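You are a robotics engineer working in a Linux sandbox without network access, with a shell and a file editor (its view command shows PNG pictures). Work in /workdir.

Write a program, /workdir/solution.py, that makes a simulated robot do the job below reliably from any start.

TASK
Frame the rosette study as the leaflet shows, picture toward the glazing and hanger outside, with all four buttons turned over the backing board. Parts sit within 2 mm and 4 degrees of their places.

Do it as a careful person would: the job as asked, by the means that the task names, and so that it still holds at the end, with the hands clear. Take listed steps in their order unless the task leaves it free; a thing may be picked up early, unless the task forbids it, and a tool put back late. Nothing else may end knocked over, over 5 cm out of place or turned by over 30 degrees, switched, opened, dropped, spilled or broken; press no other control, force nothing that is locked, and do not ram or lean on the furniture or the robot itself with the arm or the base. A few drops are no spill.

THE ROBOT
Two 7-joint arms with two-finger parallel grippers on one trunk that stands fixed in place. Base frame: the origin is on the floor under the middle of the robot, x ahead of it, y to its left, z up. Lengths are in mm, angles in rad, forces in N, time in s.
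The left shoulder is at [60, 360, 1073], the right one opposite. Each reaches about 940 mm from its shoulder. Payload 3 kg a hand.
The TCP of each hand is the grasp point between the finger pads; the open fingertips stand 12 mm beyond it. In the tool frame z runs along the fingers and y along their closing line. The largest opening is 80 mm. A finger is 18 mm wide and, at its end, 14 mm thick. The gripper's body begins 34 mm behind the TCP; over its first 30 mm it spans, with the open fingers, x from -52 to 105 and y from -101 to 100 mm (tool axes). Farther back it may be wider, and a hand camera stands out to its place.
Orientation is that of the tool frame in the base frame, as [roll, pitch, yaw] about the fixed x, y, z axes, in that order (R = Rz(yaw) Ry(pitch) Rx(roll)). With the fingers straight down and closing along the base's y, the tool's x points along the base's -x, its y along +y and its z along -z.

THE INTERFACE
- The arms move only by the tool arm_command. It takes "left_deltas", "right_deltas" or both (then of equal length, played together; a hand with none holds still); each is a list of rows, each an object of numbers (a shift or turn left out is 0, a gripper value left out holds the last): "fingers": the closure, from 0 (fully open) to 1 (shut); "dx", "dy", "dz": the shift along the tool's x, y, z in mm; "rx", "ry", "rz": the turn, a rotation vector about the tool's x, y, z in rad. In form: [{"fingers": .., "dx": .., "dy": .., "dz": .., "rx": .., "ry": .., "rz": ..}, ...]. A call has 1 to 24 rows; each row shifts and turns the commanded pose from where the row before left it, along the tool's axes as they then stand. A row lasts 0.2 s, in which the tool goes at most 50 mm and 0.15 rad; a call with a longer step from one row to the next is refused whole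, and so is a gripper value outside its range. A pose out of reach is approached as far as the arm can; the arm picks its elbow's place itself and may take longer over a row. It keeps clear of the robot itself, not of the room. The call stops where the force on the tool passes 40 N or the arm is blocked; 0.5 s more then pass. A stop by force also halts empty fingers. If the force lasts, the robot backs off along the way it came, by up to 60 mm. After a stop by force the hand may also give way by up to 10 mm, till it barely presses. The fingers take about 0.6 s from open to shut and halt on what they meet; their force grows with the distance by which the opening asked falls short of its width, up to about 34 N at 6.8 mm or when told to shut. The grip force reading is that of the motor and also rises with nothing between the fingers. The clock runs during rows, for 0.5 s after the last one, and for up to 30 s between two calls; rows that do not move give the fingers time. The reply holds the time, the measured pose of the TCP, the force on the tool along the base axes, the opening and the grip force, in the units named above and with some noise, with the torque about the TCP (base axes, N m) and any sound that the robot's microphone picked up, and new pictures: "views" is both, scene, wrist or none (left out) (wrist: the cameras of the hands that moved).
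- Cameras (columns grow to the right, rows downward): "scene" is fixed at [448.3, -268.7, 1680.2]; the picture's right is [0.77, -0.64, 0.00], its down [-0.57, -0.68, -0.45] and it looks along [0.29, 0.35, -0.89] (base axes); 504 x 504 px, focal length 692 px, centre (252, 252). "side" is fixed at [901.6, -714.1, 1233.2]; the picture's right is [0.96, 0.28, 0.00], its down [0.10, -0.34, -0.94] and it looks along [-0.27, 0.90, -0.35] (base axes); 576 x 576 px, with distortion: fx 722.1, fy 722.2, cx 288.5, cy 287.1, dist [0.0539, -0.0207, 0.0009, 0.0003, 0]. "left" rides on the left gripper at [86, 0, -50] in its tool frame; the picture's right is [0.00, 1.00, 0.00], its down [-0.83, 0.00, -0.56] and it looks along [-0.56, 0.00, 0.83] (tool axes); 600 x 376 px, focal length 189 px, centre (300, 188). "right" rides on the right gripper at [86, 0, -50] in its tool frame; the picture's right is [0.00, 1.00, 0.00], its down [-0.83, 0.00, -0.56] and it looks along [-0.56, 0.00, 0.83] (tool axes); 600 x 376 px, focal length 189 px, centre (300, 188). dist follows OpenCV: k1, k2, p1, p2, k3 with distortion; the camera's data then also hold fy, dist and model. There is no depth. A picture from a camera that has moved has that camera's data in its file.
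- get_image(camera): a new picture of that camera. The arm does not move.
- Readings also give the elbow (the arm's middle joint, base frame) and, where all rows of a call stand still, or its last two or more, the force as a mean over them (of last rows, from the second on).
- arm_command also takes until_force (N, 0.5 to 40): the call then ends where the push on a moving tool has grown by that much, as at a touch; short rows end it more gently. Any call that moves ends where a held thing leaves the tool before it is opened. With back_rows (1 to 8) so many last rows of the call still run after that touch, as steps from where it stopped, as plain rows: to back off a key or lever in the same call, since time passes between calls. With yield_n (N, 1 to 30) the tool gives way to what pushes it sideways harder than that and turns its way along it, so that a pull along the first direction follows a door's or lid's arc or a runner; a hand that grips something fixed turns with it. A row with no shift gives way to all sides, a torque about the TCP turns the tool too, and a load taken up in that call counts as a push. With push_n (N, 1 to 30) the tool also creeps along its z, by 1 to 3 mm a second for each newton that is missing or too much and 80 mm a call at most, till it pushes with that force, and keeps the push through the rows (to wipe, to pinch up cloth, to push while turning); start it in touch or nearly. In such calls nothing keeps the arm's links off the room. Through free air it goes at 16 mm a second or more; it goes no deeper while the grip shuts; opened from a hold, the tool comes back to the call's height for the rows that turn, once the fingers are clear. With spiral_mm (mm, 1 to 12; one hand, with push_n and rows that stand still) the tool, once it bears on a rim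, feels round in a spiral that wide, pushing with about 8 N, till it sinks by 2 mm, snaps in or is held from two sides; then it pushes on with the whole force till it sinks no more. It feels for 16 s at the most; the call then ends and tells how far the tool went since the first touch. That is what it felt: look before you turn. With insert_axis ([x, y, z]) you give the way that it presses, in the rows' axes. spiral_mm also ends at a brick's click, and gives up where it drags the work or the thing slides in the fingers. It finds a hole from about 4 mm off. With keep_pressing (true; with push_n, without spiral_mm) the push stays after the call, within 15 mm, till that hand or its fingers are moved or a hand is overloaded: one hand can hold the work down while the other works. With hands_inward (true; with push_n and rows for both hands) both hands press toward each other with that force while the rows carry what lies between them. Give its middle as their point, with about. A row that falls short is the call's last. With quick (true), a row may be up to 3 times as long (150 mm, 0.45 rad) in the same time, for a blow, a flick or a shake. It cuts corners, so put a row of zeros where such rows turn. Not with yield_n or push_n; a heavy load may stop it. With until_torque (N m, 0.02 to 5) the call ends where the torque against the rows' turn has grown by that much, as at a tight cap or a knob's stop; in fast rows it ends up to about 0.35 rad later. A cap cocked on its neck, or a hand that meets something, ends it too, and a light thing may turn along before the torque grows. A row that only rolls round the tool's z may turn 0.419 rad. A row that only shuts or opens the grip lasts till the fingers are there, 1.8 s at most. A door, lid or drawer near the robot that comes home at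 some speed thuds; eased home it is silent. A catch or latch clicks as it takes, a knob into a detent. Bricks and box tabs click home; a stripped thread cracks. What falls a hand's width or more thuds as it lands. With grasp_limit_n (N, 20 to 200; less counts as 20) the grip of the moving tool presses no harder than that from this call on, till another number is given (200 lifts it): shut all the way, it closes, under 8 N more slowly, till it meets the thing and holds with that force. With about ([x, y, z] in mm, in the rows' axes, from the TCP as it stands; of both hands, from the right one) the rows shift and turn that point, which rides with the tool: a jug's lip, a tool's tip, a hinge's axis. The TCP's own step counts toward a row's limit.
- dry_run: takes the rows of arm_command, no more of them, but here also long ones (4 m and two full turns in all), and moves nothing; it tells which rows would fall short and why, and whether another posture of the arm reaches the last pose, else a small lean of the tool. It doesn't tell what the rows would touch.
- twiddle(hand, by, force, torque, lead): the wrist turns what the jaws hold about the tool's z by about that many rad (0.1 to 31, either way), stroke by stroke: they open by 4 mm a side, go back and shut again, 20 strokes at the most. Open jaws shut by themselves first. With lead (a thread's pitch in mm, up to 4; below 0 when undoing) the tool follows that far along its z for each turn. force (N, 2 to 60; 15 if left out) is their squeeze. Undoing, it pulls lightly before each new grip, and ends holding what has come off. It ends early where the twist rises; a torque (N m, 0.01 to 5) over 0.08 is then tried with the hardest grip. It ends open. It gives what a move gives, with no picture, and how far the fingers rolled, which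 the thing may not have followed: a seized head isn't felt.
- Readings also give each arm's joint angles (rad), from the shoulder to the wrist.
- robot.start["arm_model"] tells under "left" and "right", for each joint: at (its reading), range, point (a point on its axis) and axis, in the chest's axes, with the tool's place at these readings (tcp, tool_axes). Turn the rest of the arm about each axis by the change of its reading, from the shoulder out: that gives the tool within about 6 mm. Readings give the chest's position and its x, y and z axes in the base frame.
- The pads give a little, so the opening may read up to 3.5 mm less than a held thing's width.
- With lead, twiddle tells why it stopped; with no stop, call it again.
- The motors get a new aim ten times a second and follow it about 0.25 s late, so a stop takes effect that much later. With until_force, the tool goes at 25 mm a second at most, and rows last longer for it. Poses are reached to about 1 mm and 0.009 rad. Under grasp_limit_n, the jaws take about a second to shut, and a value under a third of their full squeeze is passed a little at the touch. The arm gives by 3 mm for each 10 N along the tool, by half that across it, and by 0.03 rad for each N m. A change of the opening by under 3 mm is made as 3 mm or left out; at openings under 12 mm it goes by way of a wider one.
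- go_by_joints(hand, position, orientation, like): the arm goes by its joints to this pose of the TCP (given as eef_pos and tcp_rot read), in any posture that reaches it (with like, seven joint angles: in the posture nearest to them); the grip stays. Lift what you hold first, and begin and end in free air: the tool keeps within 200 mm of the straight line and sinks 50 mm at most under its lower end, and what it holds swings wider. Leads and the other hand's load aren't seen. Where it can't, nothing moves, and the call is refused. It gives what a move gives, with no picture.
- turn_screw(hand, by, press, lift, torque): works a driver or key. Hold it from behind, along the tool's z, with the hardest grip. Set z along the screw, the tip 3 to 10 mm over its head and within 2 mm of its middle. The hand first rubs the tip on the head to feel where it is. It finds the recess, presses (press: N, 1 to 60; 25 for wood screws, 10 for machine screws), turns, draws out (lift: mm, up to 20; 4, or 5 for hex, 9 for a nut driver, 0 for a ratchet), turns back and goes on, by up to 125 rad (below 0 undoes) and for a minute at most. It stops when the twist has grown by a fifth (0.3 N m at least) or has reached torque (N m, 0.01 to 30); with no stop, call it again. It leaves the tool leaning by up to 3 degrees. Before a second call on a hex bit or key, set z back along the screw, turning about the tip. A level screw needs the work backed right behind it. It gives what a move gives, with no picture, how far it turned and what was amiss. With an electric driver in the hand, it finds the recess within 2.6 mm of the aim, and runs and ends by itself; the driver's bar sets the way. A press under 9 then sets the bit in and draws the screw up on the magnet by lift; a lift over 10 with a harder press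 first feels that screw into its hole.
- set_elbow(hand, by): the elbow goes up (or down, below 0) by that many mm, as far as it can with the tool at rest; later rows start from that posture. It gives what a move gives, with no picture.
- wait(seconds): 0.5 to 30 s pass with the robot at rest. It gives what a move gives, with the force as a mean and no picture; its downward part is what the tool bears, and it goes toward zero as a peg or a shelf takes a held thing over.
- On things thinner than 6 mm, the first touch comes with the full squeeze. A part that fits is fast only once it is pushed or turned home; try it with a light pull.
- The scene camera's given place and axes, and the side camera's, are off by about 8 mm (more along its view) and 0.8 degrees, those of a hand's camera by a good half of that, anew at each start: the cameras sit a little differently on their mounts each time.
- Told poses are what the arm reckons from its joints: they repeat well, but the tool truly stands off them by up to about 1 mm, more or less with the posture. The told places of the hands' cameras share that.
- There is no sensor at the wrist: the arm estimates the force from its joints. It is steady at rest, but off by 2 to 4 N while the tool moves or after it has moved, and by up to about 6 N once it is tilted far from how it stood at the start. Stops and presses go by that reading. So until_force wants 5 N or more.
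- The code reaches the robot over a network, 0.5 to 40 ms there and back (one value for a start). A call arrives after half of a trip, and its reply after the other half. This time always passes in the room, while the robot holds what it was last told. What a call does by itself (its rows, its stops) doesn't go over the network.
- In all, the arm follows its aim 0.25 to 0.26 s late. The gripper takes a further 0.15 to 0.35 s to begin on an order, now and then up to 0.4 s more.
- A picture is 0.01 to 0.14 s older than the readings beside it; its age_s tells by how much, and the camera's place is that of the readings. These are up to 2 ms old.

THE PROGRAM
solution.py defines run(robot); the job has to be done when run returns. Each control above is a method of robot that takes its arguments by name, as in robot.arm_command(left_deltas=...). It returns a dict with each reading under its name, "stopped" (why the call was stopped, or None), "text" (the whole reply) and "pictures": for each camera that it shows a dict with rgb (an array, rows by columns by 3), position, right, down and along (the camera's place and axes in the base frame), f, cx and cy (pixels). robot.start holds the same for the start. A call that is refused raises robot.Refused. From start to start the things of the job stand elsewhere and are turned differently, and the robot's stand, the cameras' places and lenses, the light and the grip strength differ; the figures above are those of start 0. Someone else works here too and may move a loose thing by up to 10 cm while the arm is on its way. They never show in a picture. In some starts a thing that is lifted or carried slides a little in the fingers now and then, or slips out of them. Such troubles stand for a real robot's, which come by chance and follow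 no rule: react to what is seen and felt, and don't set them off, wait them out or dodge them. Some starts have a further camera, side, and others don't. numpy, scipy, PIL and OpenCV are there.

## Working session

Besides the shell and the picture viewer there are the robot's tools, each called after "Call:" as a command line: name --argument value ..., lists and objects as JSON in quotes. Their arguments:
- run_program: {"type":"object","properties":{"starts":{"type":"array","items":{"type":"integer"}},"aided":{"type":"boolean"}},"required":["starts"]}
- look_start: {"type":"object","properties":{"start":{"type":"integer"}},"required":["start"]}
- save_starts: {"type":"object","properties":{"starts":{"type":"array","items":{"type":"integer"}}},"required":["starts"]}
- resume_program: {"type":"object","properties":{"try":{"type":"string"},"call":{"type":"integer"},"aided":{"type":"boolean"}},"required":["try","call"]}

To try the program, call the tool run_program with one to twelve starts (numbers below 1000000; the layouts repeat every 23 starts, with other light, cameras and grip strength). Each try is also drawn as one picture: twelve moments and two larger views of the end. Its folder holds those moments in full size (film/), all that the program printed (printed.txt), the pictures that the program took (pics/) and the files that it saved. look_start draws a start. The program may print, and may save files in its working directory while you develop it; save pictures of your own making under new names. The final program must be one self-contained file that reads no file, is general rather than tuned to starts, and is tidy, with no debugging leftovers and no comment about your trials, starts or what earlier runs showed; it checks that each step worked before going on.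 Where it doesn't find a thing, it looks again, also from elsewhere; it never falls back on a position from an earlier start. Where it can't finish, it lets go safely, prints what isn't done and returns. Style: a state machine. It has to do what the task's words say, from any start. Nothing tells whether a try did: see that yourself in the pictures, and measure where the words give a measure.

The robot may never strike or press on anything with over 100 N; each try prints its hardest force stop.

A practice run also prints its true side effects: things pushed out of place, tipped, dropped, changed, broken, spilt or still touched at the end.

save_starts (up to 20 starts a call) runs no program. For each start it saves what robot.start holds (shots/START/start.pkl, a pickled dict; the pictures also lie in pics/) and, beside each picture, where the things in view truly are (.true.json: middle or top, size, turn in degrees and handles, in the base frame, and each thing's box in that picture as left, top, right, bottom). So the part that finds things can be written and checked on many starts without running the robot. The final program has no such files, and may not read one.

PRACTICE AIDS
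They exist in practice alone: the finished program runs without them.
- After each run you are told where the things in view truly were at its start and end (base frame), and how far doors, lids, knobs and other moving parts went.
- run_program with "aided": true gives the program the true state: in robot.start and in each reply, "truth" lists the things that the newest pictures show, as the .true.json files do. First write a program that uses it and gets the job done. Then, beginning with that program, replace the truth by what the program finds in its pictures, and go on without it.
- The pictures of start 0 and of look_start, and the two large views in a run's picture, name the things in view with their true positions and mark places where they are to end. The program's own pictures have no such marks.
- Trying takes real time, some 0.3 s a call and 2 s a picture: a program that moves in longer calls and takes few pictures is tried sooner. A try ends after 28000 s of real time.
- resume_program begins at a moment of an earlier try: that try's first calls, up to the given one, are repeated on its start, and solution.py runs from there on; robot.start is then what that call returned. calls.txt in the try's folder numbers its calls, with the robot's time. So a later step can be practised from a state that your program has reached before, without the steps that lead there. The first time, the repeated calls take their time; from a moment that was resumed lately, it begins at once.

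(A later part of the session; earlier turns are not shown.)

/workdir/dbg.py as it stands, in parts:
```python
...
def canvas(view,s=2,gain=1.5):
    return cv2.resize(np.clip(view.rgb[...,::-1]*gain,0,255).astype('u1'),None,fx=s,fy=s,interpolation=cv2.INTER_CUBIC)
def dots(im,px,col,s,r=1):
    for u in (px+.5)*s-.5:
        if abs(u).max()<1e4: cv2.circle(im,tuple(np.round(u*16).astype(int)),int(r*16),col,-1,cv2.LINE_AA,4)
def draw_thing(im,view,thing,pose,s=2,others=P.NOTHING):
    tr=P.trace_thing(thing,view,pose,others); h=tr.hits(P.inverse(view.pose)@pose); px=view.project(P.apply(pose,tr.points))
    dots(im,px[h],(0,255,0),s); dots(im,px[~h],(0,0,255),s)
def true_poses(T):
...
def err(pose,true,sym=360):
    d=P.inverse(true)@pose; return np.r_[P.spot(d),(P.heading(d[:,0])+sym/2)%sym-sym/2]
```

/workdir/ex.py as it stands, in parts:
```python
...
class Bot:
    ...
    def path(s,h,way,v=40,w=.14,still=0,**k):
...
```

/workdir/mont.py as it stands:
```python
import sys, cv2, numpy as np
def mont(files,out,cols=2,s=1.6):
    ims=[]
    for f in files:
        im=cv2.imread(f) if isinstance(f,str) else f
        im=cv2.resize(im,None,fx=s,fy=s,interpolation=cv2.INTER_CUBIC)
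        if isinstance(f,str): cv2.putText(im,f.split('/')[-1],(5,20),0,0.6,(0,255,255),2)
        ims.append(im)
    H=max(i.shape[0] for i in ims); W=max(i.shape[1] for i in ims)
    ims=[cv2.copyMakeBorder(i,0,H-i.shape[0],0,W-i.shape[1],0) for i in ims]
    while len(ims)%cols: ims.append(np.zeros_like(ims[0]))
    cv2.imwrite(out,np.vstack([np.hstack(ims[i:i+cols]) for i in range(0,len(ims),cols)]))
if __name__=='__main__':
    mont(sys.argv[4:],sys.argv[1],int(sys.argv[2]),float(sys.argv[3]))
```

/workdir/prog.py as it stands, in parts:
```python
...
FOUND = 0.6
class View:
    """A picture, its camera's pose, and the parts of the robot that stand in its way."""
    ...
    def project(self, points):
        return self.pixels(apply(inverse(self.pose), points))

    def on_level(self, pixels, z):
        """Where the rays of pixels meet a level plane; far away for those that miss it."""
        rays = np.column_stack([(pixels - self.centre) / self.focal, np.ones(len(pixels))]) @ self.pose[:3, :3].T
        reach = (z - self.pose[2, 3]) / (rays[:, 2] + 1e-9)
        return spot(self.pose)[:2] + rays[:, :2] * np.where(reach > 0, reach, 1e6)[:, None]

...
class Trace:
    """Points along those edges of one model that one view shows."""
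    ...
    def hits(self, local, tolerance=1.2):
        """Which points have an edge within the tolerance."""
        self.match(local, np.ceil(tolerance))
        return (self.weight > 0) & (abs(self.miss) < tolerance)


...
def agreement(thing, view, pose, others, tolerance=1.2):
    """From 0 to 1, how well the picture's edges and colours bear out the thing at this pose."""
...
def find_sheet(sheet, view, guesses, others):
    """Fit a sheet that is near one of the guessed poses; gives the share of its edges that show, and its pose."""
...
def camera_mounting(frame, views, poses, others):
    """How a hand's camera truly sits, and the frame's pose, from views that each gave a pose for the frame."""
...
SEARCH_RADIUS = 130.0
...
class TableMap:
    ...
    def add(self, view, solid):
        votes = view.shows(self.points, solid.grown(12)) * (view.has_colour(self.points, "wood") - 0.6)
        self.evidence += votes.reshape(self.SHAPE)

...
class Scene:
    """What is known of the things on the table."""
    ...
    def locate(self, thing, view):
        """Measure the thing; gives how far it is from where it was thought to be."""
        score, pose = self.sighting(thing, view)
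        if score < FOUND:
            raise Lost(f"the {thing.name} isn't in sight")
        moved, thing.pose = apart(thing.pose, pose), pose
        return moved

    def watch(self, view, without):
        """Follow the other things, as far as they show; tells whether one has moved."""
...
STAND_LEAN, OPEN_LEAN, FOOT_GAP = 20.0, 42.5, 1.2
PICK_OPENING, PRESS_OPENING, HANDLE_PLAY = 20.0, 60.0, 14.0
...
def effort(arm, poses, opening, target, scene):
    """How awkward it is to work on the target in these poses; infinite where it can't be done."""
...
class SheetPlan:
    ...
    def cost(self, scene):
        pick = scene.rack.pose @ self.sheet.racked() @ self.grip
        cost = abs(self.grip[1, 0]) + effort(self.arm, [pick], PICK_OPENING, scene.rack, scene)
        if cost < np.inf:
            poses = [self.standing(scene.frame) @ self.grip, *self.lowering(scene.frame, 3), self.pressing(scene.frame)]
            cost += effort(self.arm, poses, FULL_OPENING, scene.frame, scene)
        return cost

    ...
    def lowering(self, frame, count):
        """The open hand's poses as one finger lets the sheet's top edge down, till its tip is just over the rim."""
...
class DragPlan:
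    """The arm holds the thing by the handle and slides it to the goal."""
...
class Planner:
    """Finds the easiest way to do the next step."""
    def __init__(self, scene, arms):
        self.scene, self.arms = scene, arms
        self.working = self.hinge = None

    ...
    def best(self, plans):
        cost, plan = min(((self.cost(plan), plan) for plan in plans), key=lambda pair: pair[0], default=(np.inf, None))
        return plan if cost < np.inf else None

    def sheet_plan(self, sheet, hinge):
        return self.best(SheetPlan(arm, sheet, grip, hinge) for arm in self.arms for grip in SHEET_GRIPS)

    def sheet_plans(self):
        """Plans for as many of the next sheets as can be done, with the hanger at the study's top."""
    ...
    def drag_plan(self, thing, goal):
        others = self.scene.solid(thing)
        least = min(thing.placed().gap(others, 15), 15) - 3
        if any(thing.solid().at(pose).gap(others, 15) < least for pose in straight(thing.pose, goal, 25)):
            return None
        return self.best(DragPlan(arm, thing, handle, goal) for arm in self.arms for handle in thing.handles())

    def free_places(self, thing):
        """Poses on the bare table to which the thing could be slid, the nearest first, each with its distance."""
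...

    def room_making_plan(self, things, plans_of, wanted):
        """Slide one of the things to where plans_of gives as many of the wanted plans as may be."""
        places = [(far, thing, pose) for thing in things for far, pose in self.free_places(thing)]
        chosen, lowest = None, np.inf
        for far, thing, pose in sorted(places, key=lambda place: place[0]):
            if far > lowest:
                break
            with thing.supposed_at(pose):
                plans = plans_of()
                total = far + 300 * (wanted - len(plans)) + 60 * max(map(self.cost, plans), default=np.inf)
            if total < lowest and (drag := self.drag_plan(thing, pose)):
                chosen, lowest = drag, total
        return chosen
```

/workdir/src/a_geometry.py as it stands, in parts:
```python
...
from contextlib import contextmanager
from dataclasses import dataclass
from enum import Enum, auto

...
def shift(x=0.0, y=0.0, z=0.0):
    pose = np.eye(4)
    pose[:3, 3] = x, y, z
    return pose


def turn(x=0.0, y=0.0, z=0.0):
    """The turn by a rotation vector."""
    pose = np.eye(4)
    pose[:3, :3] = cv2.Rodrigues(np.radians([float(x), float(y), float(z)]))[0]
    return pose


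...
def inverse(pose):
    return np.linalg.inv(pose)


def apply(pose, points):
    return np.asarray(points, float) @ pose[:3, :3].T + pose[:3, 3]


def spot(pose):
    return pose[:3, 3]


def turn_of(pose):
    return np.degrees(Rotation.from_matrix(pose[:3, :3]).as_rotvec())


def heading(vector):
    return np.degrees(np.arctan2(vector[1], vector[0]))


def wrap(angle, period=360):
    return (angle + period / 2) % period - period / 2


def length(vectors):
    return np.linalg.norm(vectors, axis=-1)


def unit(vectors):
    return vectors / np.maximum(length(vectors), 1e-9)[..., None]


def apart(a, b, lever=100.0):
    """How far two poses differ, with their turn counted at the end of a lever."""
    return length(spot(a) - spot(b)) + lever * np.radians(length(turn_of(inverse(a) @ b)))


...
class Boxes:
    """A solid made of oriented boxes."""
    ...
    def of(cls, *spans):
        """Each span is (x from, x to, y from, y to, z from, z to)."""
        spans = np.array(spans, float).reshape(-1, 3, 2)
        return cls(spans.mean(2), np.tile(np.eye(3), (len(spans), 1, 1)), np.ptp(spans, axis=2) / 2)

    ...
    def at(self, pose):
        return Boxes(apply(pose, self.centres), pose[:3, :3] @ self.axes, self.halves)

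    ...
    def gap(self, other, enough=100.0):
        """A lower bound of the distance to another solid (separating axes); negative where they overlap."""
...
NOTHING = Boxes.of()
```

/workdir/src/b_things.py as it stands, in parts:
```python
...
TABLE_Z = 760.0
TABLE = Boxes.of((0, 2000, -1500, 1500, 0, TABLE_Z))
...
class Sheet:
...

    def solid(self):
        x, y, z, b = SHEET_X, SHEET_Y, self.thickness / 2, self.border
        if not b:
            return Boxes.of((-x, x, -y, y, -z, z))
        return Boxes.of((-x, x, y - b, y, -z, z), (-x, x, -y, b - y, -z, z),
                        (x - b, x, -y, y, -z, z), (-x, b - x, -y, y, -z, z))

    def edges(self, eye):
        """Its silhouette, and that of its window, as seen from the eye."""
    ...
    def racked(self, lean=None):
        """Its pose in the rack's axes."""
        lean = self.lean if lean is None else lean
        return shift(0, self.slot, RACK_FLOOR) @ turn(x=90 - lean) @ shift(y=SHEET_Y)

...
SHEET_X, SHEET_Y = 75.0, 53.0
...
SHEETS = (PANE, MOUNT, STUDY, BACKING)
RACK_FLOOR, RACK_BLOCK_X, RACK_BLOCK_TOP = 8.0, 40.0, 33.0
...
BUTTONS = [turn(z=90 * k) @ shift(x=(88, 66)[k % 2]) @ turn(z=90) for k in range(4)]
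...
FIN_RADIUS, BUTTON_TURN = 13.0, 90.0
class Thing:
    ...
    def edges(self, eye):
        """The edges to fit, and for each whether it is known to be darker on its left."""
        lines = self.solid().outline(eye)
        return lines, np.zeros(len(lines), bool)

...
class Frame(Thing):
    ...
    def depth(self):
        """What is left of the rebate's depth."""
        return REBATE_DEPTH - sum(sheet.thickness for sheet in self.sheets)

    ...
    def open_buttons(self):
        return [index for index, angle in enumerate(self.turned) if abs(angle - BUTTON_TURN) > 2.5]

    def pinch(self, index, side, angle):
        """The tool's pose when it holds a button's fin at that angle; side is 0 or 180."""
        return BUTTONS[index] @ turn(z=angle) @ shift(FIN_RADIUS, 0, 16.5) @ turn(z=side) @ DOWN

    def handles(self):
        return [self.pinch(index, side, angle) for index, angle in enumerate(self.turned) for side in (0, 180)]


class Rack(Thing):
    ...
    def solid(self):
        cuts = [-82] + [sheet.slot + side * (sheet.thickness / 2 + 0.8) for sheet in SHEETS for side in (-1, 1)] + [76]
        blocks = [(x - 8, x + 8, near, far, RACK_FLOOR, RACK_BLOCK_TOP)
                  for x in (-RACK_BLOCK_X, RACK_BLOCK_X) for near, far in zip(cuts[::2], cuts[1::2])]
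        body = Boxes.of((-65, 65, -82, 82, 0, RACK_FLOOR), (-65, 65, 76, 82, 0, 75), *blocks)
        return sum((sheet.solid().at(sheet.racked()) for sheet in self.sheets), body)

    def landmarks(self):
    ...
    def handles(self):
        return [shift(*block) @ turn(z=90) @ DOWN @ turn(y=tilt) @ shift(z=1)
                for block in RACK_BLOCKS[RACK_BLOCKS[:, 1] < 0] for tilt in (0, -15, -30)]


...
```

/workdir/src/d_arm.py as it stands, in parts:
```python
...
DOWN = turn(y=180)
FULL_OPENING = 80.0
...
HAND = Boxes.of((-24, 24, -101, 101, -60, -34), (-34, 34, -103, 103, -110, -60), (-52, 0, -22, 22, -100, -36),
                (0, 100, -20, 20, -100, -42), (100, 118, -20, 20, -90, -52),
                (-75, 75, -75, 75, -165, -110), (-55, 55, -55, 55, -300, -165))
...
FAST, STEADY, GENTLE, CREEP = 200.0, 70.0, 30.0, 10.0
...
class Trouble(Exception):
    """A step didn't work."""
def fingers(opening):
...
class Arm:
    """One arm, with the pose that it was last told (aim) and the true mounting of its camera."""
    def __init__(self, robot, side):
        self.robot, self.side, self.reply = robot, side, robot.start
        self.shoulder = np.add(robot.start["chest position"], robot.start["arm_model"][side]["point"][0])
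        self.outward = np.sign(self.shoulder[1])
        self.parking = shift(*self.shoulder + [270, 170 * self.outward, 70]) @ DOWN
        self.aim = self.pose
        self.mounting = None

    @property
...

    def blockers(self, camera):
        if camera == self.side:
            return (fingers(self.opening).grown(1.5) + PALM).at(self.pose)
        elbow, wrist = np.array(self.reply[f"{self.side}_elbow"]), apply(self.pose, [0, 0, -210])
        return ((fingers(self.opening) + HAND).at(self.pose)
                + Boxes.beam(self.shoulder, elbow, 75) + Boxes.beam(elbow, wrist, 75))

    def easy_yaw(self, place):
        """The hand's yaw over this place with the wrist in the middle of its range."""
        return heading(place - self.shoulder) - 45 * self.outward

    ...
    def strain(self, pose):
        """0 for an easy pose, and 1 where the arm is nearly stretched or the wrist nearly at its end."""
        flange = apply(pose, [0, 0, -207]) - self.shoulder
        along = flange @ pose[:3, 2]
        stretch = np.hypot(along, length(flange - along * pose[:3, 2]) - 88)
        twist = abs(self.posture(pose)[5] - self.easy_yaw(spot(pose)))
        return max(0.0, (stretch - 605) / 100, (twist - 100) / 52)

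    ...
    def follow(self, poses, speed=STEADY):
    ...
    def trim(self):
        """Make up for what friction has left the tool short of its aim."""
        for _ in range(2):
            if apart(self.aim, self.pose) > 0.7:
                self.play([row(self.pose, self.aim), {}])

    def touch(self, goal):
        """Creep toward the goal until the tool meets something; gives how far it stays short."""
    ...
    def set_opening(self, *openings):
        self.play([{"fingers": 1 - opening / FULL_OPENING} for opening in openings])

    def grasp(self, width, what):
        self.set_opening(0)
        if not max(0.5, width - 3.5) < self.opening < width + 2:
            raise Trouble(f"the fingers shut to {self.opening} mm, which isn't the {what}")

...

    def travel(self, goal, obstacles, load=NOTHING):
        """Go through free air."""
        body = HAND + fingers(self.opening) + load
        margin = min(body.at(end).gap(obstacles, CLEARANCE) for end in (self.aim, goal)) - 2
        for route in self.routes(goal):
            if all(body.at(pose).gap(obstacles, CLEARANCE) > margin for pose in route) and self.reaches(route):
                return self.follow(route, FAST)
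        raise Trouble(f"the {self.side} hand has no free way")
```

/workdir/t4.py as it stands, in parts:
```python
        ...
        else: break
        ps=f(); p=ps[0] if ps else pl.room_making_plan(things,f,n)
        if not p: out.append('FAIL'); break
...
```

View /workdir/v/a.jpg

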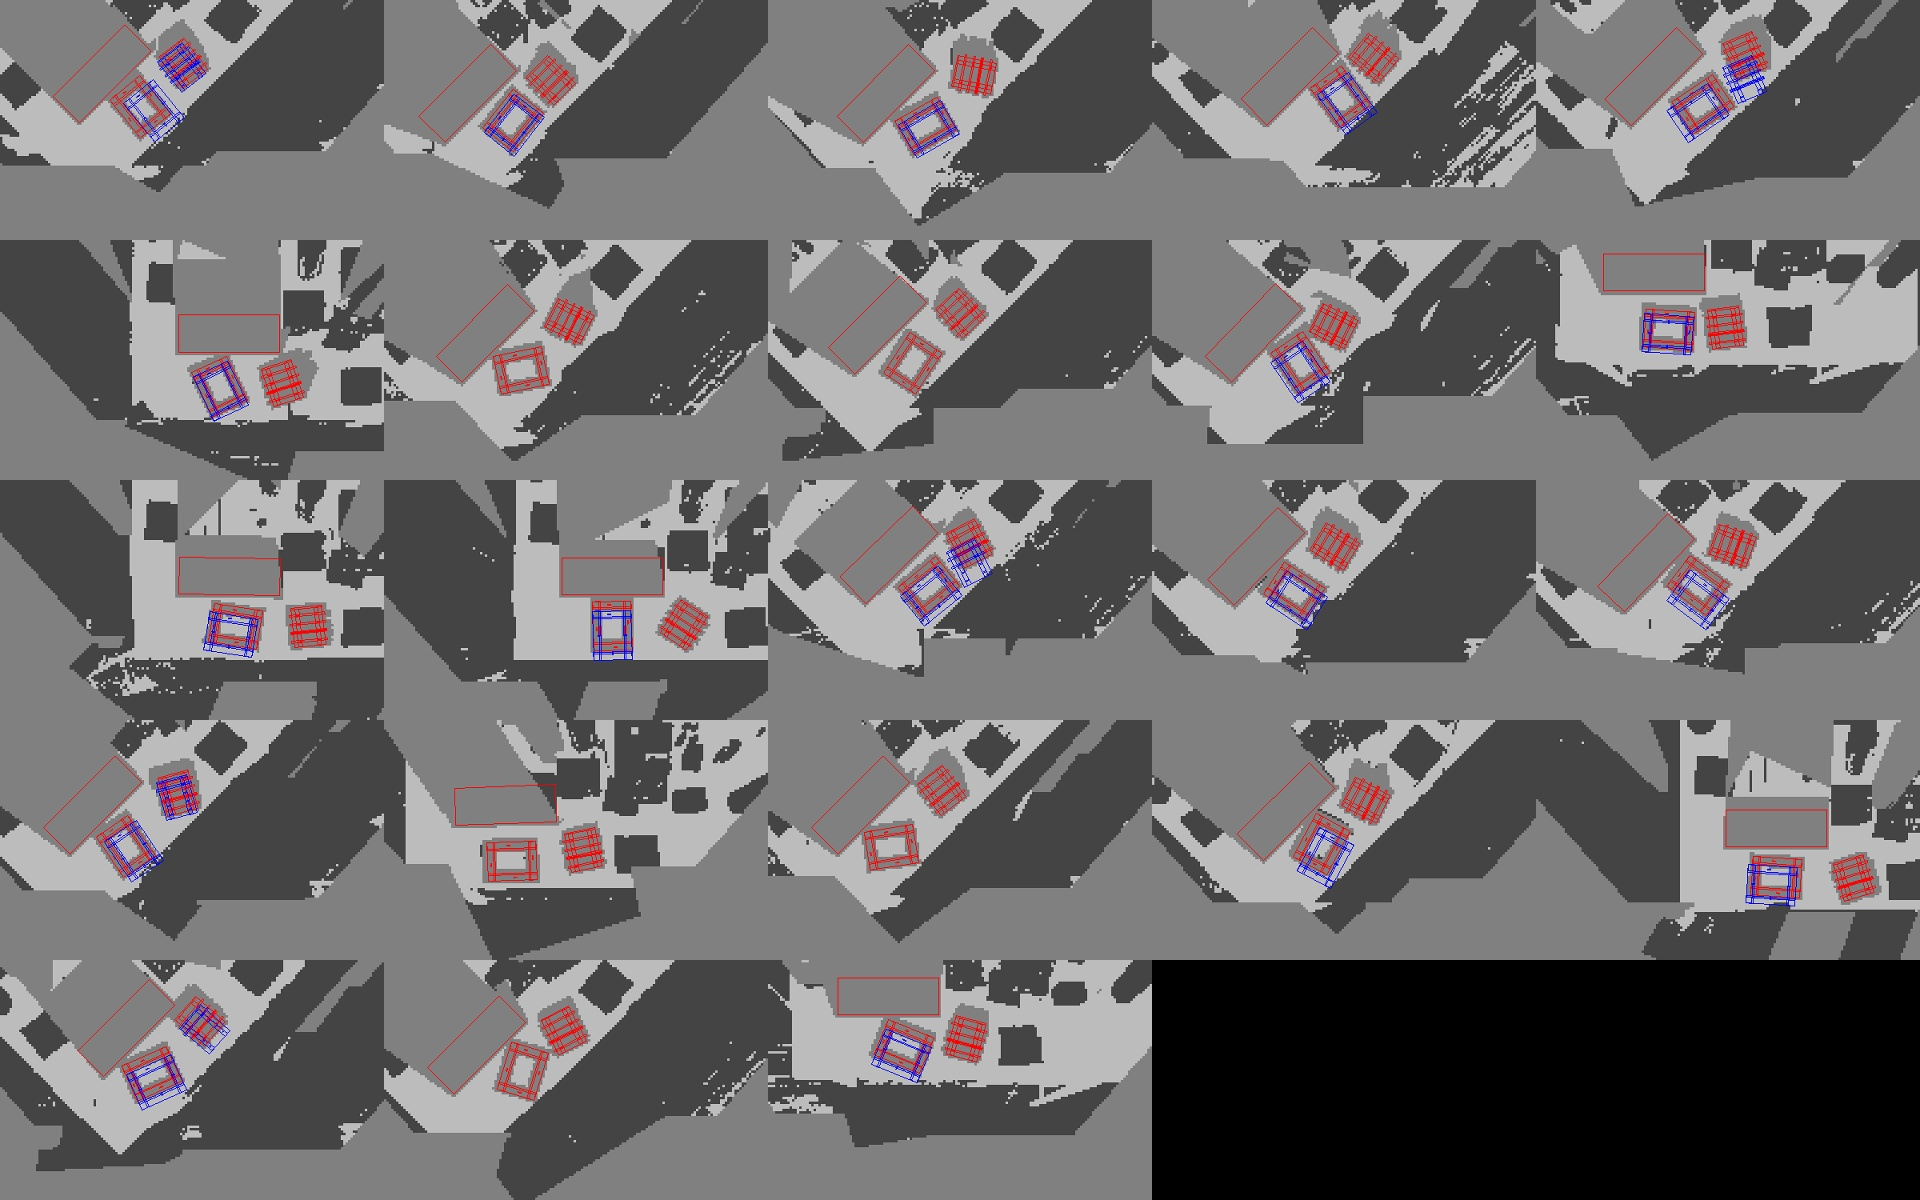

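```bash
cd /workdir && python3 - <<'E'
p='/workdir/src/d_arm.py'; s=open(p).read()
s=s.replace('''        self.parking = shift(*self.shoulder + [270, 170 * self.outward, 70]) @ DOWN
        self.aim = self.pose
        self.mounting = None
''','''        self.parking = shift(*self.shoulder + [290, 170 * self.outward, 70]) @ turn(z=-50 * self.outward) @ DOWN
        self.aim = self.pose
        self.mounting, self.calibrated = np.eye(4), False
        self.load = NOTHING
''')
s=s.replace("def travel(self, goal, obstacles, load=NOTHING):","def travel(self, goal, obstacles):").replace("fingers(self.opening) + load","fingers(self.opening) + self.load")
open(p,'w').write(s)
p='/workdir/src/f_plans.py'; s=open(p).read()
s=s.replace('''        pick = scene.rack.pose @ self.sheet.racked() @ self.grip
        cost = abs(self.grip[1, 0]) + effort(self.arm, [pick], PICK_OPENING, scene.rack, scene)
''','''        cost = abs(self.grip[1, 0])
        if self.sheet in scene.rack.sheets:
            pick = scene.rack.pose @ self.sheet.racked() @ self.grip
            cost += effort(self.arm, [pick], PICK_OPENING, scene.rack, scene)
''')
s=s.replace("self.working = self.hinge = None","self.working = self.hinge = self.held = None")
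s=s.replace('''    def sheet_plan(self, sheet, hinge):
''','''    def sheet_plan(self, sheet, hinge):
        if self.held and self.held.sheet is sheet:
            return self.best([replace(self.held, hinge=hinge)])
''')
s=s.replace('''        return self.best(DragPlan(arm, thing, handle, goal) for arm in self.arms for handle in thing.handles())
''','''        return self.best(DragPlan(arm, thing, handle, goal)
                         for arm in self.arms if arm.load is NOTHING for handle in thing.handles())
''')
open(p,'w').write(s)
p='/workdir/src/a_geometry.py'; s=open(p).read(); open(p,'w').write(s.replace("import dataclass\n","import dataclass, replace\n"))
E
cat > src/g_job.py <<'E'
# ----------------------------------------------------------------------------------- state machine

MOST_TROUBLES, MOST_STEPS = 12, 160
SHEET_FOUND = 0.5
REPLAN_DISTANCE = 12.0


class State(Enum):
    SURVEY = auto()
    CHOOSE = auto()
    CALIBRATE = auto()
    PICK = auto()
    CARRY = auto()
    STAND = auto()
    LOWER = auto()
    PRESS = auto()
    BUTTON = auto()
    DRAG = auto()
    INSPECT = auto()
    RECOVER = auto()
    FINISH = auto()


class Job:
    """Each state has a method of its name, which does that step and gives the next state."""

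    def __init__(self, robot):
        self.robot = robot
        self.arms = [Arm(robot, "right"), Arm(robot, "left")]
        self.scene = Scene()
        self.frame, self.rack = self.scene.frame, self.scene.rack
        self.planner = Planner(self.scene, self.arms)
        self.plan = None
        self.homes = {}

    def run(self):
        state, troubles = State.SURVEY, 0
        for _ in range(MOST_STEPS):
            if state is State.FINISH or troubles > MOST_TROUBLES:
                break
            try:
                state = getattr(self, state.name.lower())()
            except (Trouble, self.robot.Refused) as trouble:
                print(f"{state.name.lower()}: {trouble}")
                state, troubles = State.RECOVER, troubles + 1
        self.finish()

    # Looking and moving

    def view(self, camera):
        picture = self.robot.get_image(camera=camera)["pictures"][camera]
        mounting = next((arm.mounting for arm in self.arms if arm.side == camera), np.eye(4))
        return View(camera, picture, mounting, sum((arm.blockers(camera) for arm in self.arms), NOTHING))

    def has_changed(self, thing, view):
        """Measure the thing; tells whether it or another has moved so far that the plan has to be made anew."""
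        moved = self.scene.locate(thing, view)
        return self.scene.watch(view, without=thing) or moved > REPLAN_DISTANCE

    def go(self, arm, goal):
        """Move a hand through free air, with the other one out of its way."""
        obstacles = self.scene.solid() + TABLE
        for other in self.arms:
            if other is not arm and apart(other.aim, other.parking) > 20:
                other.travel(other.parking, obstacles)
        if apart(arm.aim, goal) > 0.5:
            arm.travel(goal, obstacles)

    def overlook(self, arm, place, twist):
        """Look at a place from above, with the wrist turned that far from its middle."""
        across = unit(np.cross([0, 0, 1], arm.shoulder - place))
        for lean, height in itertools.product((0, 12, 25, 38), (125, 170, 220)):
            pose = shift(*place) @ turn(*across * lean) @ shift(z=height) @ turn(z=arm.easy_yaw(place) + twist) @ DOWN
            if arm.strain(pose) < 0.8 and (HAND + fingers(FULL_OPENING)).at(pose).gap(self.scene.solid()) > 35:
                self.go(arm, pose)
                return self.view(arm.side)
        raise Trouble(f"the {arm.side} hand finds no place to look from")

    # States

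    def survey(self):
        """Find the frame, the rack and the leaflet, if need be from several places."""
        for attempt in range(4):
            if attempt:
                for arm in self.arms:
                    arm.follow([shift(z=max(0, 1100 - arm.aim[2, 3])) @ arm.aim], FAST)
                arm = self.arms[attempt % 2]
                self.go(arm, arm.parking if attempt == 1 else shift(500, 100 * arm.outward, 1130) @ DOWN)
            views = [self.view(camera) for camera in ("scene", "left", "right")]
            middle = views[0].on_level(views[0].centre[None], TABLE_Z)[0]
            if all([self.scene.survey(thing, views, middle, 450) for thing in self.scene.things]):
                for view in views:
                    self.scene.table.add(view, self.scene.solid())
                return State.CHOOSE
        print("The frame, the rack and the leaflet couldn't all be found.")
        return State.FINISH

    def choose(self):
        """Plan the next step: a sheet, a button, room for either, or putting back what was moved."""
        planner, frame = self.planner, self.frame
        if len(frame.sheets) < len(SHEETS):
            plan = planner.first_plan(planner.sheet_plans, len(SHEETS) - len(frame.sheets), (self.rack, frame))
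        elif frame.open_buttons():
            plan = planner.first_plan(planner.button_plans, len(frame.open_buttons()), (frame,))
        else:
            plan = planner.best(filter(None, (planner.drag_plan(thing, self.homes[thing]) for thing in self.strayed())))
            if not plan:
                return State.INSPECT
        if not plan:
            raise Trouble("the next step is out of reach")
        self.plan, planner.working = plan, plan.arm
        if not plan.arm.calibrated:
            return State.CALIBRATE
        if isinstance(plan, SheetPlan):
            return State.CARRY if planner.held else State.PICK
        return State.BUTTON if isinstance(plan, ButtonPlan) else State.DRAG

    def strayed(self):
        return [thing for thing, home in self.homes.items() if apart(thing.pose, home, lever=60) > 28]

    def calibrate(self):
        """Learn how the hand's camera sits by looking at the frame from four sides."""
        arm, scene = self.plan.arm, self.scene
        arm.set_opening(FULL_OPENING)
        views, poses = [], []
        for twist in (110, 40, -35, -110):
            views.append(self.overlook(arm, spot(self.frame.pose), twist * arm.outward))
            scene.locate(self.frame, views[-1])
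            poses.append(self.frame.pose)
        mounting, pose = camera_mounting(self.frame, views, poses, scene.solid(self.frame))
        if min(agreement(self.frame, view, pose, scene.solid(self.frame)) for view in views) < FOUND:
            raise Trouble("the views of the frame don't agree")
        arm.mounting, arm.calibrated, self.frame.pose = mounting, True, pose
        for thing in (self.rack, scene.leaflet):
            scene.survey(thing, views, spot(thing.pose), SEARCH_RADIUS)
        for view in views:
            scene.table.add(view, scene.solid())
        return State.CHOOSE

    def pick(self):
        """Take the sheet by its top edge and lift it out of the rack."""
        arm, sheet, grip = self.plan.arm, self.plan.sheet, self.plan.grip
        self.go(arm, self.rack.pose @ sheet.racked() @ shift(0, 50, 45) @ grip)
        arm.set_opening(PICK_OPENING)
        view = self.view(arm.side)
        if self.has_changed(self.rack, view):
            return State.CHOOSE
        guesses = [self.rack.pose @ shift(x=x) @ sheet.racked() for x in range(-15, 16, 3)]
        share, pose = find_sheet(sheet, view, guesses, self.rack.body().at(self.rack.pose))
        if share < SHEET_FOUND:
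            raise Trouble(f"the {sheet.name} doesn't show in its slot")
        arm.follow([pose @ shift(y=30) @ grip, pose @ grip])
        arm.trim()
        arm.grasp(sheet.thickness, sheet.name)
        self.rack.sheets.remove(sheet)
        self.planner.held, arm.load = self.plan, sheet.solid().at(inverse(grip))
        arm.follow([pose @ shift(y=55) @ grip])
        return State.CARRY

    def carry(self):
        plan = self.plan
        self.go(plan.arm, plan.standing(self.frame) @ shift(y=50) @ plan.grip)
        return State.CHOOSE if self.has_changed(self.frame, self.view(plan.arm.side)) else State.STAND

    def stand(self):
        """Stand the sheet in the rebate and let it lean on one finger; grip it anew while an end rides on the rim."""
        plan, arm, frame = self.plan, self.plan.arm, self.frame
        aside, height = 0.0, frame.depth() + 14
        for _ in range(5):
            standing = plan.standing(frame)
            arm.follow([standing @ shift(aside, height) @ plan.grip], GENTLE)
            arm.trim()
            short = arm.touch(standing @ shift(aside, -1) @ plan.grip)
            if short > 3:
                arm.touch(standing @ shift(aside, -1) @ plan.grip)
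            arm.set_opening(12)
            arm.follow([standing @ plan.grip], GENTLE)
            arm.set_opening(45, FULL_OPENING)
            off = self.leaning_offset()
            if abs(off[0]) < 1.6 and abs(off[1]) < 1.5:
                self.planner.held, self.planner.hinge, arm.load = None, plan.hinge, NOTHING
                return State.LOWER
            arm.set_opening(45, 15)
            arm.grasp(plan.sheet.thickness, plan.sheet.name)
            aside, height = -off[0] - np.clip(off[0], -0.8, 0.8), 3 + max(0, -off[1])
            arm.follow([standing @ shift(y=height) @ plan.grip], GENTLE)
            self.scene.locate(frame, self.view(arm.side))
        raise Trouble(f"the {plan.sheet.name} won't stand in the rebate")

    def leaning_offset(self):
        """How far the leaning sheet is off its place, along the wall and up its own face."""
        plan, frame = self.plan, self.frame
        view = self.view(plan.arm.side)
        self.scene.locate(frame, view)
        leaning = plan.standing(frame, OPEN_LEAN, gap=0.3)
        roll = np.degrees(frame.depth() / np.cos(np.radians(OPEN_LEAN)) / (2 * SHEET_X))
        guesses = [leaning @ shift(x) for x in (-1, 1)]
        guesses += [leaning @ shift(side * (x - SHEET_X), -SHEET_Y) @ turn(z=side * roll) @ shift(side * SHEET_X, SHEET_Y)
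                    for side in (-1, 1) for x in range(2, 24, 3)]
        share, pose = find_sheet(plan.sheet, view, guesses, NOTHING)
        if share < SHEET_FOUND:
            raise Trouble(f"the {plan.sheet.name} doesn't lean on the finger")
        return spot(inverse(leaning @ shift(y=-SHEET_Y)) @ pose @ shift(y=-SHEET_Y))

    def lower(self):
        """Let the sheet down like a lid, and draw the finger out from under its edge."""
        arm, wall = self.plan.arm, self.plan.wall(self.frame)
        arm.follow(self.plan.lowering(self.frame, 12), GENTLE)
        arm.follow([shift(*-10 * wall[:3, 1]) @ arm.aim], CREEP / 2)
        arm.follow([shift(z=30) @ arm.aim])
        return State.PRESS

    def press(self):
        """See that the sheet is in the frame and feel that it lies flat, rubbing it down if it doesn't."""
        plan, arm, frame = self.plan, self.plan.arm, self.frame
        self.go(arm, shift(z=90) @ plan.pressing(frame))
        arm.set_opening(PRESS_OPENING)
        frame.sheets.append(plan.sheet)
        self.scene.locate(frame, self.view(arm.side))
        pressing = plan.pressing(frame)
        arm.follow([shift(z=frame.depth() + 7) @ pressing])
        arm.touch(shift(z=-10) @ pressing)
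        arm.follow([shift(z=50) @ pressing])
        return State.CHOOSE

    def take_hold(self, arm, thing, handle):
        """Look at the thing from over its handle and grip that; tells whether the plan still stood."""
        self.go(arm, thing.pose @ handle @ shift(z=-90))
        arm.set_opening(thing.handle_width + HANDLE_PLAY)
        if self.has_changed(thing, self.view(arm.side)):
            return False
        arm.follow([thing.pose @ handle @ shift(z=-30), thing.pose @ handle])
        arm.trim()
        arm.grasp(thing.handle_width, f"{thing.name}'s handle")
        return True

    def let_go(self, arm, thing):
        """Let go of a handle and look at the thing again; gives the pose at which it was held, in its axes."""
        held = arm.pose
        arm.set_opening(thing.handle_width + HANDLE_PLAY)
        arm.aim = arm.pose
        arm.follow([held @ shift(z=-90)])
        self.scene.locate(thing, self.view(arm.side))
        held = inverse(thing.pose) @ held
        if thing is self.frame:
            index = np.argmin([length(spot(button) - spot(held)) for button in BUTTONS])
            thing.turned[index] = 45 + wrap(heading((inverse(BUTTONS[index]) @ held)[:, 0]) - 45, 180)

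    def button(self):
        """Twist a button by its fin, pressing down so that the frame doesn't turn with it."""
        plan, arm, frame = self.plan, self.plan.arm, self.frame
        if self.take_hold(arm, frame, frame.pinch(plan.index, plan.side, frame.turned[plan.index])):
            sweep = plan.sweep(frame, 13)
            arm.follow([shift(z=-4) @ pose for pose in sweep] + sweep[-1:], GENTLE)
            frame.turned[plan.index] = BUTTON_TURN
            self.let_go(arm, frame)
        return State.CHOOSE

    def drag(self):
        """Slide the rack or the frame over the table."""
        plan, thing = self.plan, self.plan.thing
        if self.take_hold(plan.arm, thing, plan.handle):
            self.homes.setdefault(thing, thing.pose)
            plan.arm.follow([plan.goal @ plan.handle], GENTLE)
            thing.pose = plan.goal
            self.let_go(plan.arm, thing)
        return State.CHOOSE

    def inspect(self):
        self.overlook(self.plan.arm, spot(self.frame.pose), 0)
        return State.FINISH

    def recover(self):
        return State.FINISH

    def finish(self):
        self.view("scene")


def run(robot):
    Job(robot).run()
E
python3 - <<'E'
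p='/workdir/src/f_plans.py'; s=open(p).read()
s=s.replace('''    def room_making_plan(self, things, plans_of, wanted):
        """Slide one of the things to where plans_of gives as many of the wanted plans as may be."""
''','''    def first_plan(self, plans_of, wanted, things):
        """The first of plans_of or, with none, a slide of one of the things that frees most of those wanted."""
        if plans := plans_of():
            return plans[0]
''')
open(p,'w').write(s)
p='/workdir/src/b_things.py'; s=open(p).read()
s=s.replace('''    def solid(self):
        cuts = ''','''    def body(self):
        cuts = ''').replace('''        body = Boxes.of((-65, 65, -82, 82, 0, RACK_FLOOR), (-65, 65, 76, 82, 0, 75), *blocks)
        return sum((sheet.solid().at(sheet.racked()) for sheet in self.sheets), body)
''','''        return Boxes.of((-65, 65, -82, 82, 0, RACK_FLOOR), (-65, 65, 76, 82, 0, 75), *blocks)

    def solid(self):
        return sum((sheet.solid().at(sheet.racked()) for sheet in self.sheets), self.body())
''')
open(p,'w').write(s)
E
sed -i 's/ps=f(); p=ps\[0\] if ps else pl.room_making_plan(things,f,n)/p=pl.first_plan(f,n,things)/' t4.py
cat > dev.py <<'E'
"""Development wrapper: runs prog.py and logs what it does (and the truth, when aided) to out.txt, log.pkl, d*.jpg."""
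import sys,pickle,time,traceback,os
import numpy as np, cv2
import prog as P, dbg
np.set_printoptions(precision=1,suppress=True,linewidth=190)
T={}; FRESH=set(); LOG=[]; S=dict(n=0,t=0,job=None)
def out(*a): print(f"[{S['n']:3} {S['t']:5.0f}]",*a,file=S['f'])
class Spy:
    def __init__(s,r): s._r=r; s.start=r.start; s.Refused=r.Refused; s.note(r.start)
    def note(s,r):
        if r.get('pictures'):
            FRESH.clear()
            for t in r.get('truth',[]): T[t['name']]=t; FRESH.add(t['name'])
        S['t']=r.get('time',S['t'])
    def __getattr__(s,name):
        def call(**k):
            r=getattr(s._r,name)(**k); S['n']+=1; s.note(r)
            ex=[l for l in r['text'].split('\n') if not l.startswith(('time','left_','right_','chest','left j','right j','every row')) and 'as much as was asked' not in l and l.strip()]
            if ex and name!='get_image': out('  !',name,' | '.join(ex)[:300])
            return r
        return call
def tr(name):
    t=T.get(name); return '' if name not in FRESH else f"true {t['centre']} yaw {t['yaw']} tilt {t['tilt']} z {t['foot_top_z']}"
def wrapm(cls,name,after=None,before=None):
    f=getattr(cls,name)
    def g(*a,**k):
        if before: before(*a,**k)
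        r=f(*a,**k)
        if after: after(r,*a,**k)
        return r
    setattr(cls,name,g)
def desc(p):
    if isinstance(p,P.SheetPlan): return f"{p.sheet.name} {p.arm.side} u{p.grip[0,3]:.0f} g{np.degrees(np.arcsin(p.grip[1,0])):.0f} h{p.hinge}"
    if isinstance(p,P.ButtonPlan): return f"{p.arm.side} B{p.index}"
    if isinstance(p,P.DragPlan): return f"{p.thing.name} {p.arm.side} by {(P.spot(p.goal)-P.spot(p.thing.pose))[:2]} h{P.spot(p.handle)[:2]}"
    return str(type(p).__name__)
def six(p): return np.r_[P.spot(p),P.turn_of(p)]
def pic(v):
    if not hasattr(v,'im'): v.im=dbg.canvas(v,2,1.4)
    return v.im
def save(v): cv2.imwrite(f'd{v.no:03}.jpg',v.im)
def install():
    for st in P.State:
        n=st.name.lower()
        if n!='choose': wrapm(P.Job,n,before=lambda j,n=n: out(n.upper(),desc(j.plan) if n in('pick','button','drag') else ''))
    def view(v,j,cam):
        v.no=S['n']; LOG.append(pickle.dumps(dict(no=v.no,cam=cam,rgb=v.raw,told=v.told,pose=v.pose,focal=v.focal,centre=v.centre,blockers=vars(v.blockers),truth={k:T[k] for k in FRESH},things=[t.pose for t in j.scene.things],framed=len(j.frame.sheets),racked=len(j.rack.sheets),turned=list(j.frame.turned))))
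    wrapm(P.View,'__init__',after=lambda r,v,c,p,*a: setattr(v,'raw',p['rgb']))
    wrapm(P.Job,'view',view)
    def sight(r,sc,th,v):
        if S.get('watch') and r[0]<.7: return
        tp=dbg.true_poses({k:T[k] for k in FRESH}).get(th.name)
        out(f'  see {th.name[-5:]} {r[0]:.2f} moved {P.apart(r[1],th.pose):.1f}', 'err %s'%dbg.err(r[1],tp,th.symmetry) if tp is not None else P.spot(r[1]))
        dbg.draw_thing(pic(v),v,th,r[1],2,sc.solid(th)); save(v)
    wrapm(P.Scene,'sighting',sight)
    wrapm(P.Scene,'watch',before=lambda *a,**k:S.update(watch=1),after=lambda *a,**k:S.update(watch=0))
    def surv(r,sc,th,*a):
        tp=dbg.true_poses(T).get(th.name)
        if not r or tp is None or P.length(dbg.err(th.pose,tp,th.symmetry))>8: out('  survey',th.name,r,'' if not r else ('err',dbg.err(th.pose,tp,th.symmetry)) if tp is not None else P.spot(th.pose))
    wrapm(P.Scene,'survey',surv)
    def fs(r,sheet,v,guesses,*a):
        g=min(guesses,key=lambda g:P.apart(g,r[1]))
        out(f'  sheet {r[0]:.2f} at',P.spot(r[1]),'vs guess',six(P.inverse(g)@r[1]),tr(sheet.name))
        dbg.draw_sheet(pic(v),v,sheet,r[1]); save(v)
    wrapm(P,'find_sheet',fs)
    wrapm(P,'camera_mounting',lambda r,f,vs,ps,o: out('  mounting',six(r[0]),[round(P.agreement(f,v,r[1],o),2).item() for v in vs],P.spot(r[1]),tr(f.name)))
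    wrapm(P.Job,'leaning_offset',lambda r,j: out('  leaning',r))
    wrapm(P.Arm,'touch',lambda r,a,g,**k: out(f'  touch short {r:.1f}',a.reply['stopped'] is not None,a.reply[a.side+'_contact_force']))
    wrapm(P.Arm,'trim',lambda r,a: P.apart(a.aim,a.pose)>1.2 and out('  trim left',six(P.inverse(a.aim)@a.pose)))
    wrapm(P.Job,'let_go',lambda r,j,a,t: out('  turned',np.array(j.frame.turned),[T.get(n+' turn button',{}).get('now') for n in('right','back','left','front')]))
    P.print=lambda *a: (out('PRINT',*a),print(*a))
def run(robot,hook=None):
    S['f']=open('out.txt','w',buffering=1); install(); t0=time.time()
    if hook: hook(P,sys.modules[__name__])
    try: P.run(Spy(robot))
    except Exception: out(traceback.format_exc()); print('CRASH')
    out(f'real {time.time()-t0:.0f}s cpu {time.process_time():.0f}s')
    pickle.dump(LOG,open('log.pkl','wb'))
E
cat >> dbg.py <<'E'
def draw_sheet(im,view,sheet,pose,s=2):
    lines=sheet.edges(P.apply(P.inverse(pose),P.spot(view.pose))); tr=P.Trace(view,pose,lines,np.zeros(len(lines),bool),P.NOTHING,3)
    h=tr.hits(P.inverse(view.pose)@pose,1); px=view.project(P.apply(pose,tr.points))
    dots(im,px[h],(255,255,0),s); dots(im,px[~h],(255,0,255),s)
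def load(run):
    import pickle,glob
    o={}
    for b in pickle.load(open(glob.glob(f'/workdir/runs/{run}*/log.pkl')[0],'rb')):
        d=pickle.loads(b); t=d['told']
        v=P.View(d['cam'],dict(rgb=d['rgb'],position=t[:3,3],right=t[:3,0],down=t[:3,1],along=t[:3,2],f=d['focal'],cx=d['centre'][0]+.5,cy=d['centre'][1]+.5),P.inverse(t)@d['pose'],P.Boxes(**d['blockers']))
        v.d=d; v.no=d['no']; sc=v.scene=P.Scene()
        for th,p in zip(sc.things,d['things']): th.pose=p
        sc.frame.sheets=list(P.SHEETS[:d['framed']]); sc.rack.sheets=list(P.SHEETS[4-d['racked']:]); sc.frame.turned=d['turned']
        o[d['no']]=v
    return o
E
cat > solution.py <<'E'
import sys; sys.path.insert(0,'/workdir')
from dev import run
E
cp solution.py devsol.py; ./build.sh
```

```text
(no output)
```

Call:
run_program --starts '[16]' --aided true

```text
start 16: the program ran to its end; ended at 105 s after 89 calls; force stops 0; side effects: fr glazing is still touched; picture: runs/009_start16/film.png
truly, at the start (base frame, mm): picture frame middle [507.0, 163.0, 769.0], turned -88.0 degrees; glazing pane middle [496.0, -145.0, 821.0], turned -79.0 degrees; window mount middle [533.0, -138.0, 821.0], turned -79.0 degrees; rosette study middle [567.0, -131.0, 821.0], turned -79.0 degrees; backing board middle [603.0, -124.0, 821.0], turned -79.0 degrees; framing leaflet middle [762.0, 191.0, 893.0], turned -88.0 degrees; back turn button middle [572.0, 175.0, 782.0], turned to 0.0 degrees (shut 0.0, open 90.0); framing rack middle [555.0, -133.0, 797.0], turned -79.0 degrees; paper towel middle [770.0, -295.0, 760.0], its own corners [[717.0, -214.0, 761.0], [690.0, -351.0, 760.0], [823.0, -377.0, 760.0], [849.0, -239.0, 761.0]], 100% lying open; blank sheet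 middle [530.0, -360.0, 760.0], its own corners [[449.0, -283.0, 761.0], [461.0, -448.0, 761.0], [610.0, -437.0, 761.0], [599.0, -273.0, 761.0]], 100% lying open; left turn button middle [494.0, 251.0, 782.0], turned to 0.0 degrees (shut 0.0, open 90.0); mixing flap middle [790.0, -365.0, 772.0], turned to 180.0 degrees (shut 0.0, open 180.0); right turn button middle [519.0, 75.0, 782.0], turned to 0.0 degrees (shut 0.0, open 90.0); front turn button middle [441.0, 151.0, 782.0], turned to 0.0 degrees (shut 0.0, open 90.0); bronze pan middle [861.0, -275.0, 767.0], turned -90.0 degrees; copper pan middle [861.0, -291.0, 767.0], turned -90.0 degrees
truly, at the end (base frame, mm): picture frame middle [508.0, 165.0, 769.0], turned -87.0 degrees; glazing pane middle [540.0, 166.0, 819.0], turned -88.0 degrees; window mount middle [534.0, -138.0, 821.0], turned -79.0 degrees; rosette study middle [567.0, -131.0, 821.0], turned -79.0 degrees; backing board middle [604.0, -124.0, 821.0], turned -79.0 degrees; right turn button middle [522.0, 78.0, 782.0], turned to 0.0 degrees (shut 0.0, open 90.0); back turn button middle [573.0, 178.0, 782.0], turned to 0.0 degrees (shut 0.0, open 90.0); front turn button middle [442.0, 152.0, 782.0], turned to 0.0 degrees (shut 0.0, open 90.0); left turn button middle [494.0, 253.0, 782.0], turned to 0.0 degrees (shut 0.0, open 90.0); framing leaflet middle [762.0, 191.0, 893.0], turned -88.0 degrees; brush drawer middle [596.0, 240.0, 648.0], slid to 0.0 (shut 0.0, open 300.0); framing rack middle [555.0, -133.0, 797.0], turned -79.0 degrees; flower painting middle [843.0, -120.0, 761.0], its own corners [[764.0, -38.0, 762.0], [775.0, -207.0, 763.0], [920.0, -200.0, 762.0], [914.0, -35.0, 762.0]], 100% lying open
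truly, parts that move: back turn button turns from 0 (shut) to 90 (open) degrees: 0 at the start, 0 to 0 on the way, 0 at the end; left turn button turns from 0 (shut) to 90 (open) degrees: 0 at the start, 0 to 0 on the way, 0 at the end; mixing flap turns from 0 (shut) to 180 (open) degrees: 180 at the start, 180 to 180 on the way, 180 at the end; right turn button turns from 0 (shut) to 90 (open) degrees: 0 at the start, 0 to 0 on the way, 0 at the end; front turn button turns from 0 (shut) to 90 (open) degrees: 0 at the start, 0 to 0 on the way, 0 at the end; brush drawer slides from 0 (shut) to 300 (open) mm: 0 at the start, 0 to 0 on the way, 0 at the end
stand: the glazing pane won't stand in the rebate
```

```bash
cd /workdir && cut -c1-230 runs/009*/out.txt
```

```text
[  0     0] SURVEY 
[  3     0]   survey picture frame True ('err', array([-18.7,   9. ,   0. ,  -0.2]))
[  3     0]   survey framing rack True ('err', array([-10.6,  10.3,   0.1,   0.2]))
[  3     0]   survey leaflet True ('err', array([-23.8,  13.2,  -0. ,   0.4]))
[  3     0] CALIBRATE 
[  9    13]   see frame 0.84 moved 24.7 err [4.9 3.9 0.9 0.1]
[ 12    16]   see frame 0.95 moved 7.4 err [-1.9  5.   0.4 -0.2]
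[ 15    19]   see frame 0.95 moved 7.6 err [-4.2 -2.1  0.4 -0.2]
[ 18    22]   see frame 0.83 moved 6.4 err [ 0.6 -6.3  0.7 -0.2]
[ 18    22]   mounting [ 2.  -5.9 -2.8 -0.4 -0.   0.6] [0.87, 0.96, 0.95, 0.88] [506.6 162.1 778.9] true [507.0, 163.0, 769.0] yaw -88.0 tilt 0 z [760.0, 778.0]
[ 18    22] PICK glazing pane right u42 g0 h180
[ 22    32]   see  rack 0.81 moved 5.1 err [ 1.9  0.4  0.5 -0.3]
[ 22    32]   sheet 0.86 at [ 497.1 -146.3  822.4] vs guess [ 0.4  0.9  0.3 -1.1 -0.1 -0.2] true [496.0, -145.0, 821.0] yaw -79.0 tilt 93 z [768.0, 874.0]
[ 27    40] CARRY 
[ 30    43]   see frame 0.83 moved 4.5 err [-2.9 -0.5  0.2 -0.4]
[ 30    43] STAND 
[ 33    48]   trim left [-1.1  0.3 -0.  -0.1  0.1 -0.3]
[ 34    50]   touch short 7.8 True [0.4, 2.4, 0.3]
[ 35    52]   touch short 4.4 True [0.1, 2.2, 1.6]
[ 39    56]   see frame 0.79 moved 0.9 err [-2.5 -0.1  0.6 -0.5]
[ 39    56]   sheet 0.90 at [521.5 168.3 817.5] vs guess [-0.1  1.9 -5.   0.7 -1.   2.9] true [522.0, 170.0, 815.0] yaw -87.0 tilt 47 z [772.0, 857.0]
[ 39    56]   leaning [-4.9  8.9 -5.6]
[ 43    60]   see frame 0.83 moved 0.7 err [-2.6 -0.2  0.4 -0.2]
[ 45    62]   touch short 0.4 False [1.0, 3.4, 0.4]
[ 49    66]   see frame 0.81 moved 0.8 err [-2.5  0.1  0.6 -0.5]
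[ 49    66]   sheet 0.91 at [523.  161.  814.9] vs guess [ 1.6 -0.6 -3.9  0.4 -2.2  1.4] true [523.0, 163.0, 812.0] yaw -87.0 tilt 47 z [767.0, 857.0]
[ 49    66]   leaning [ 1.1  6.4 -4.2]
[ 53    70]   see frame 0.84 moved 1.2 err [-2.7 -0.4  0.5 -0.1]
[ 56    73]   trim left [-0.4 -0.6 -0.5 -0.1 -0.1 -0.3]
[ 57    74]   touch short 1.1 False [0.4, 3.2, 0.9]
[ 61    78]   see frame 0.80 moved 1.4 err [-2.4  0.4  0.6 -0.5]
[ 61    78]   sheet 0.92 at [521.4 162.6 815.8] vs guess [-0.4  1.1 -3.1 -0.7 -0.7 -0.1] true [521.0, 165.0, 813.0] yaw -85.0 tilt 48 z [767.0, 859.0]
[ 61    78]   leaning [-2.1  8.4 -2.5]
[ 65    82]   see frame 0.81 moved 1.1 err [-2.6 -0.2  0.5 -0.2]
[ 69    86]   touch short 2.2 True [-0.2, 4.3, 0.6]
[ 73    90]   see frame 0.86 moved 1.2 err [-2.2 -0.9  0.7 -0.6]
[ 73    90]   sheet 0.91 at [522.5 159.1 811. ] vs guess [ 5.5  3.7 -0.8 -1.6  1.4 -1.8] true [523.0, 161.0, 808.0] yaw -86.0 tilt 49 z [767.0, 849.0]
[ 73    90]   leaning [4.8 3.7 0.7]
[ 77    94]   see frame 0.82 moved 0.8 err [-3.3 -1.   0.4 -0.3]
[ 80    97]   touch short 0.9 False [-1.4, 0.6, 2.0]
[ 84   100]   see frame 0.75 moved 3.3 err [-3.2 -0.3  0.7 -1.1]
[ 84   100]   sheet 0.91 at [524.4 163.7 809.9] vs guess [ 4.1  1.9 -1.2  0.3  0.1 -0.7] true [525.0, 166.0, 807.0] yaw -87.0 tilt 47 z [767.0, 847.0]
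[ 84   100]   leaning [ 4.5  1.9 -1.4]
[ 88   104]   see frame 0.78 moved 1.3 err [-3.4 -0.8  0.3 -0.7]
[ 88   104] PRINT stand: the glazing pane won't stand in the rebate
[ 88   104] RECOVER 
[ 88   104] FINISH 
[ 89   104] real 194s cpu 17s
```

```bash
cd /workdir && python3 mont.py v/a.jpg 2 0.8 runs/009*/d{022,030,039,049,061,084}.jpg
```

```text
(no output)
```

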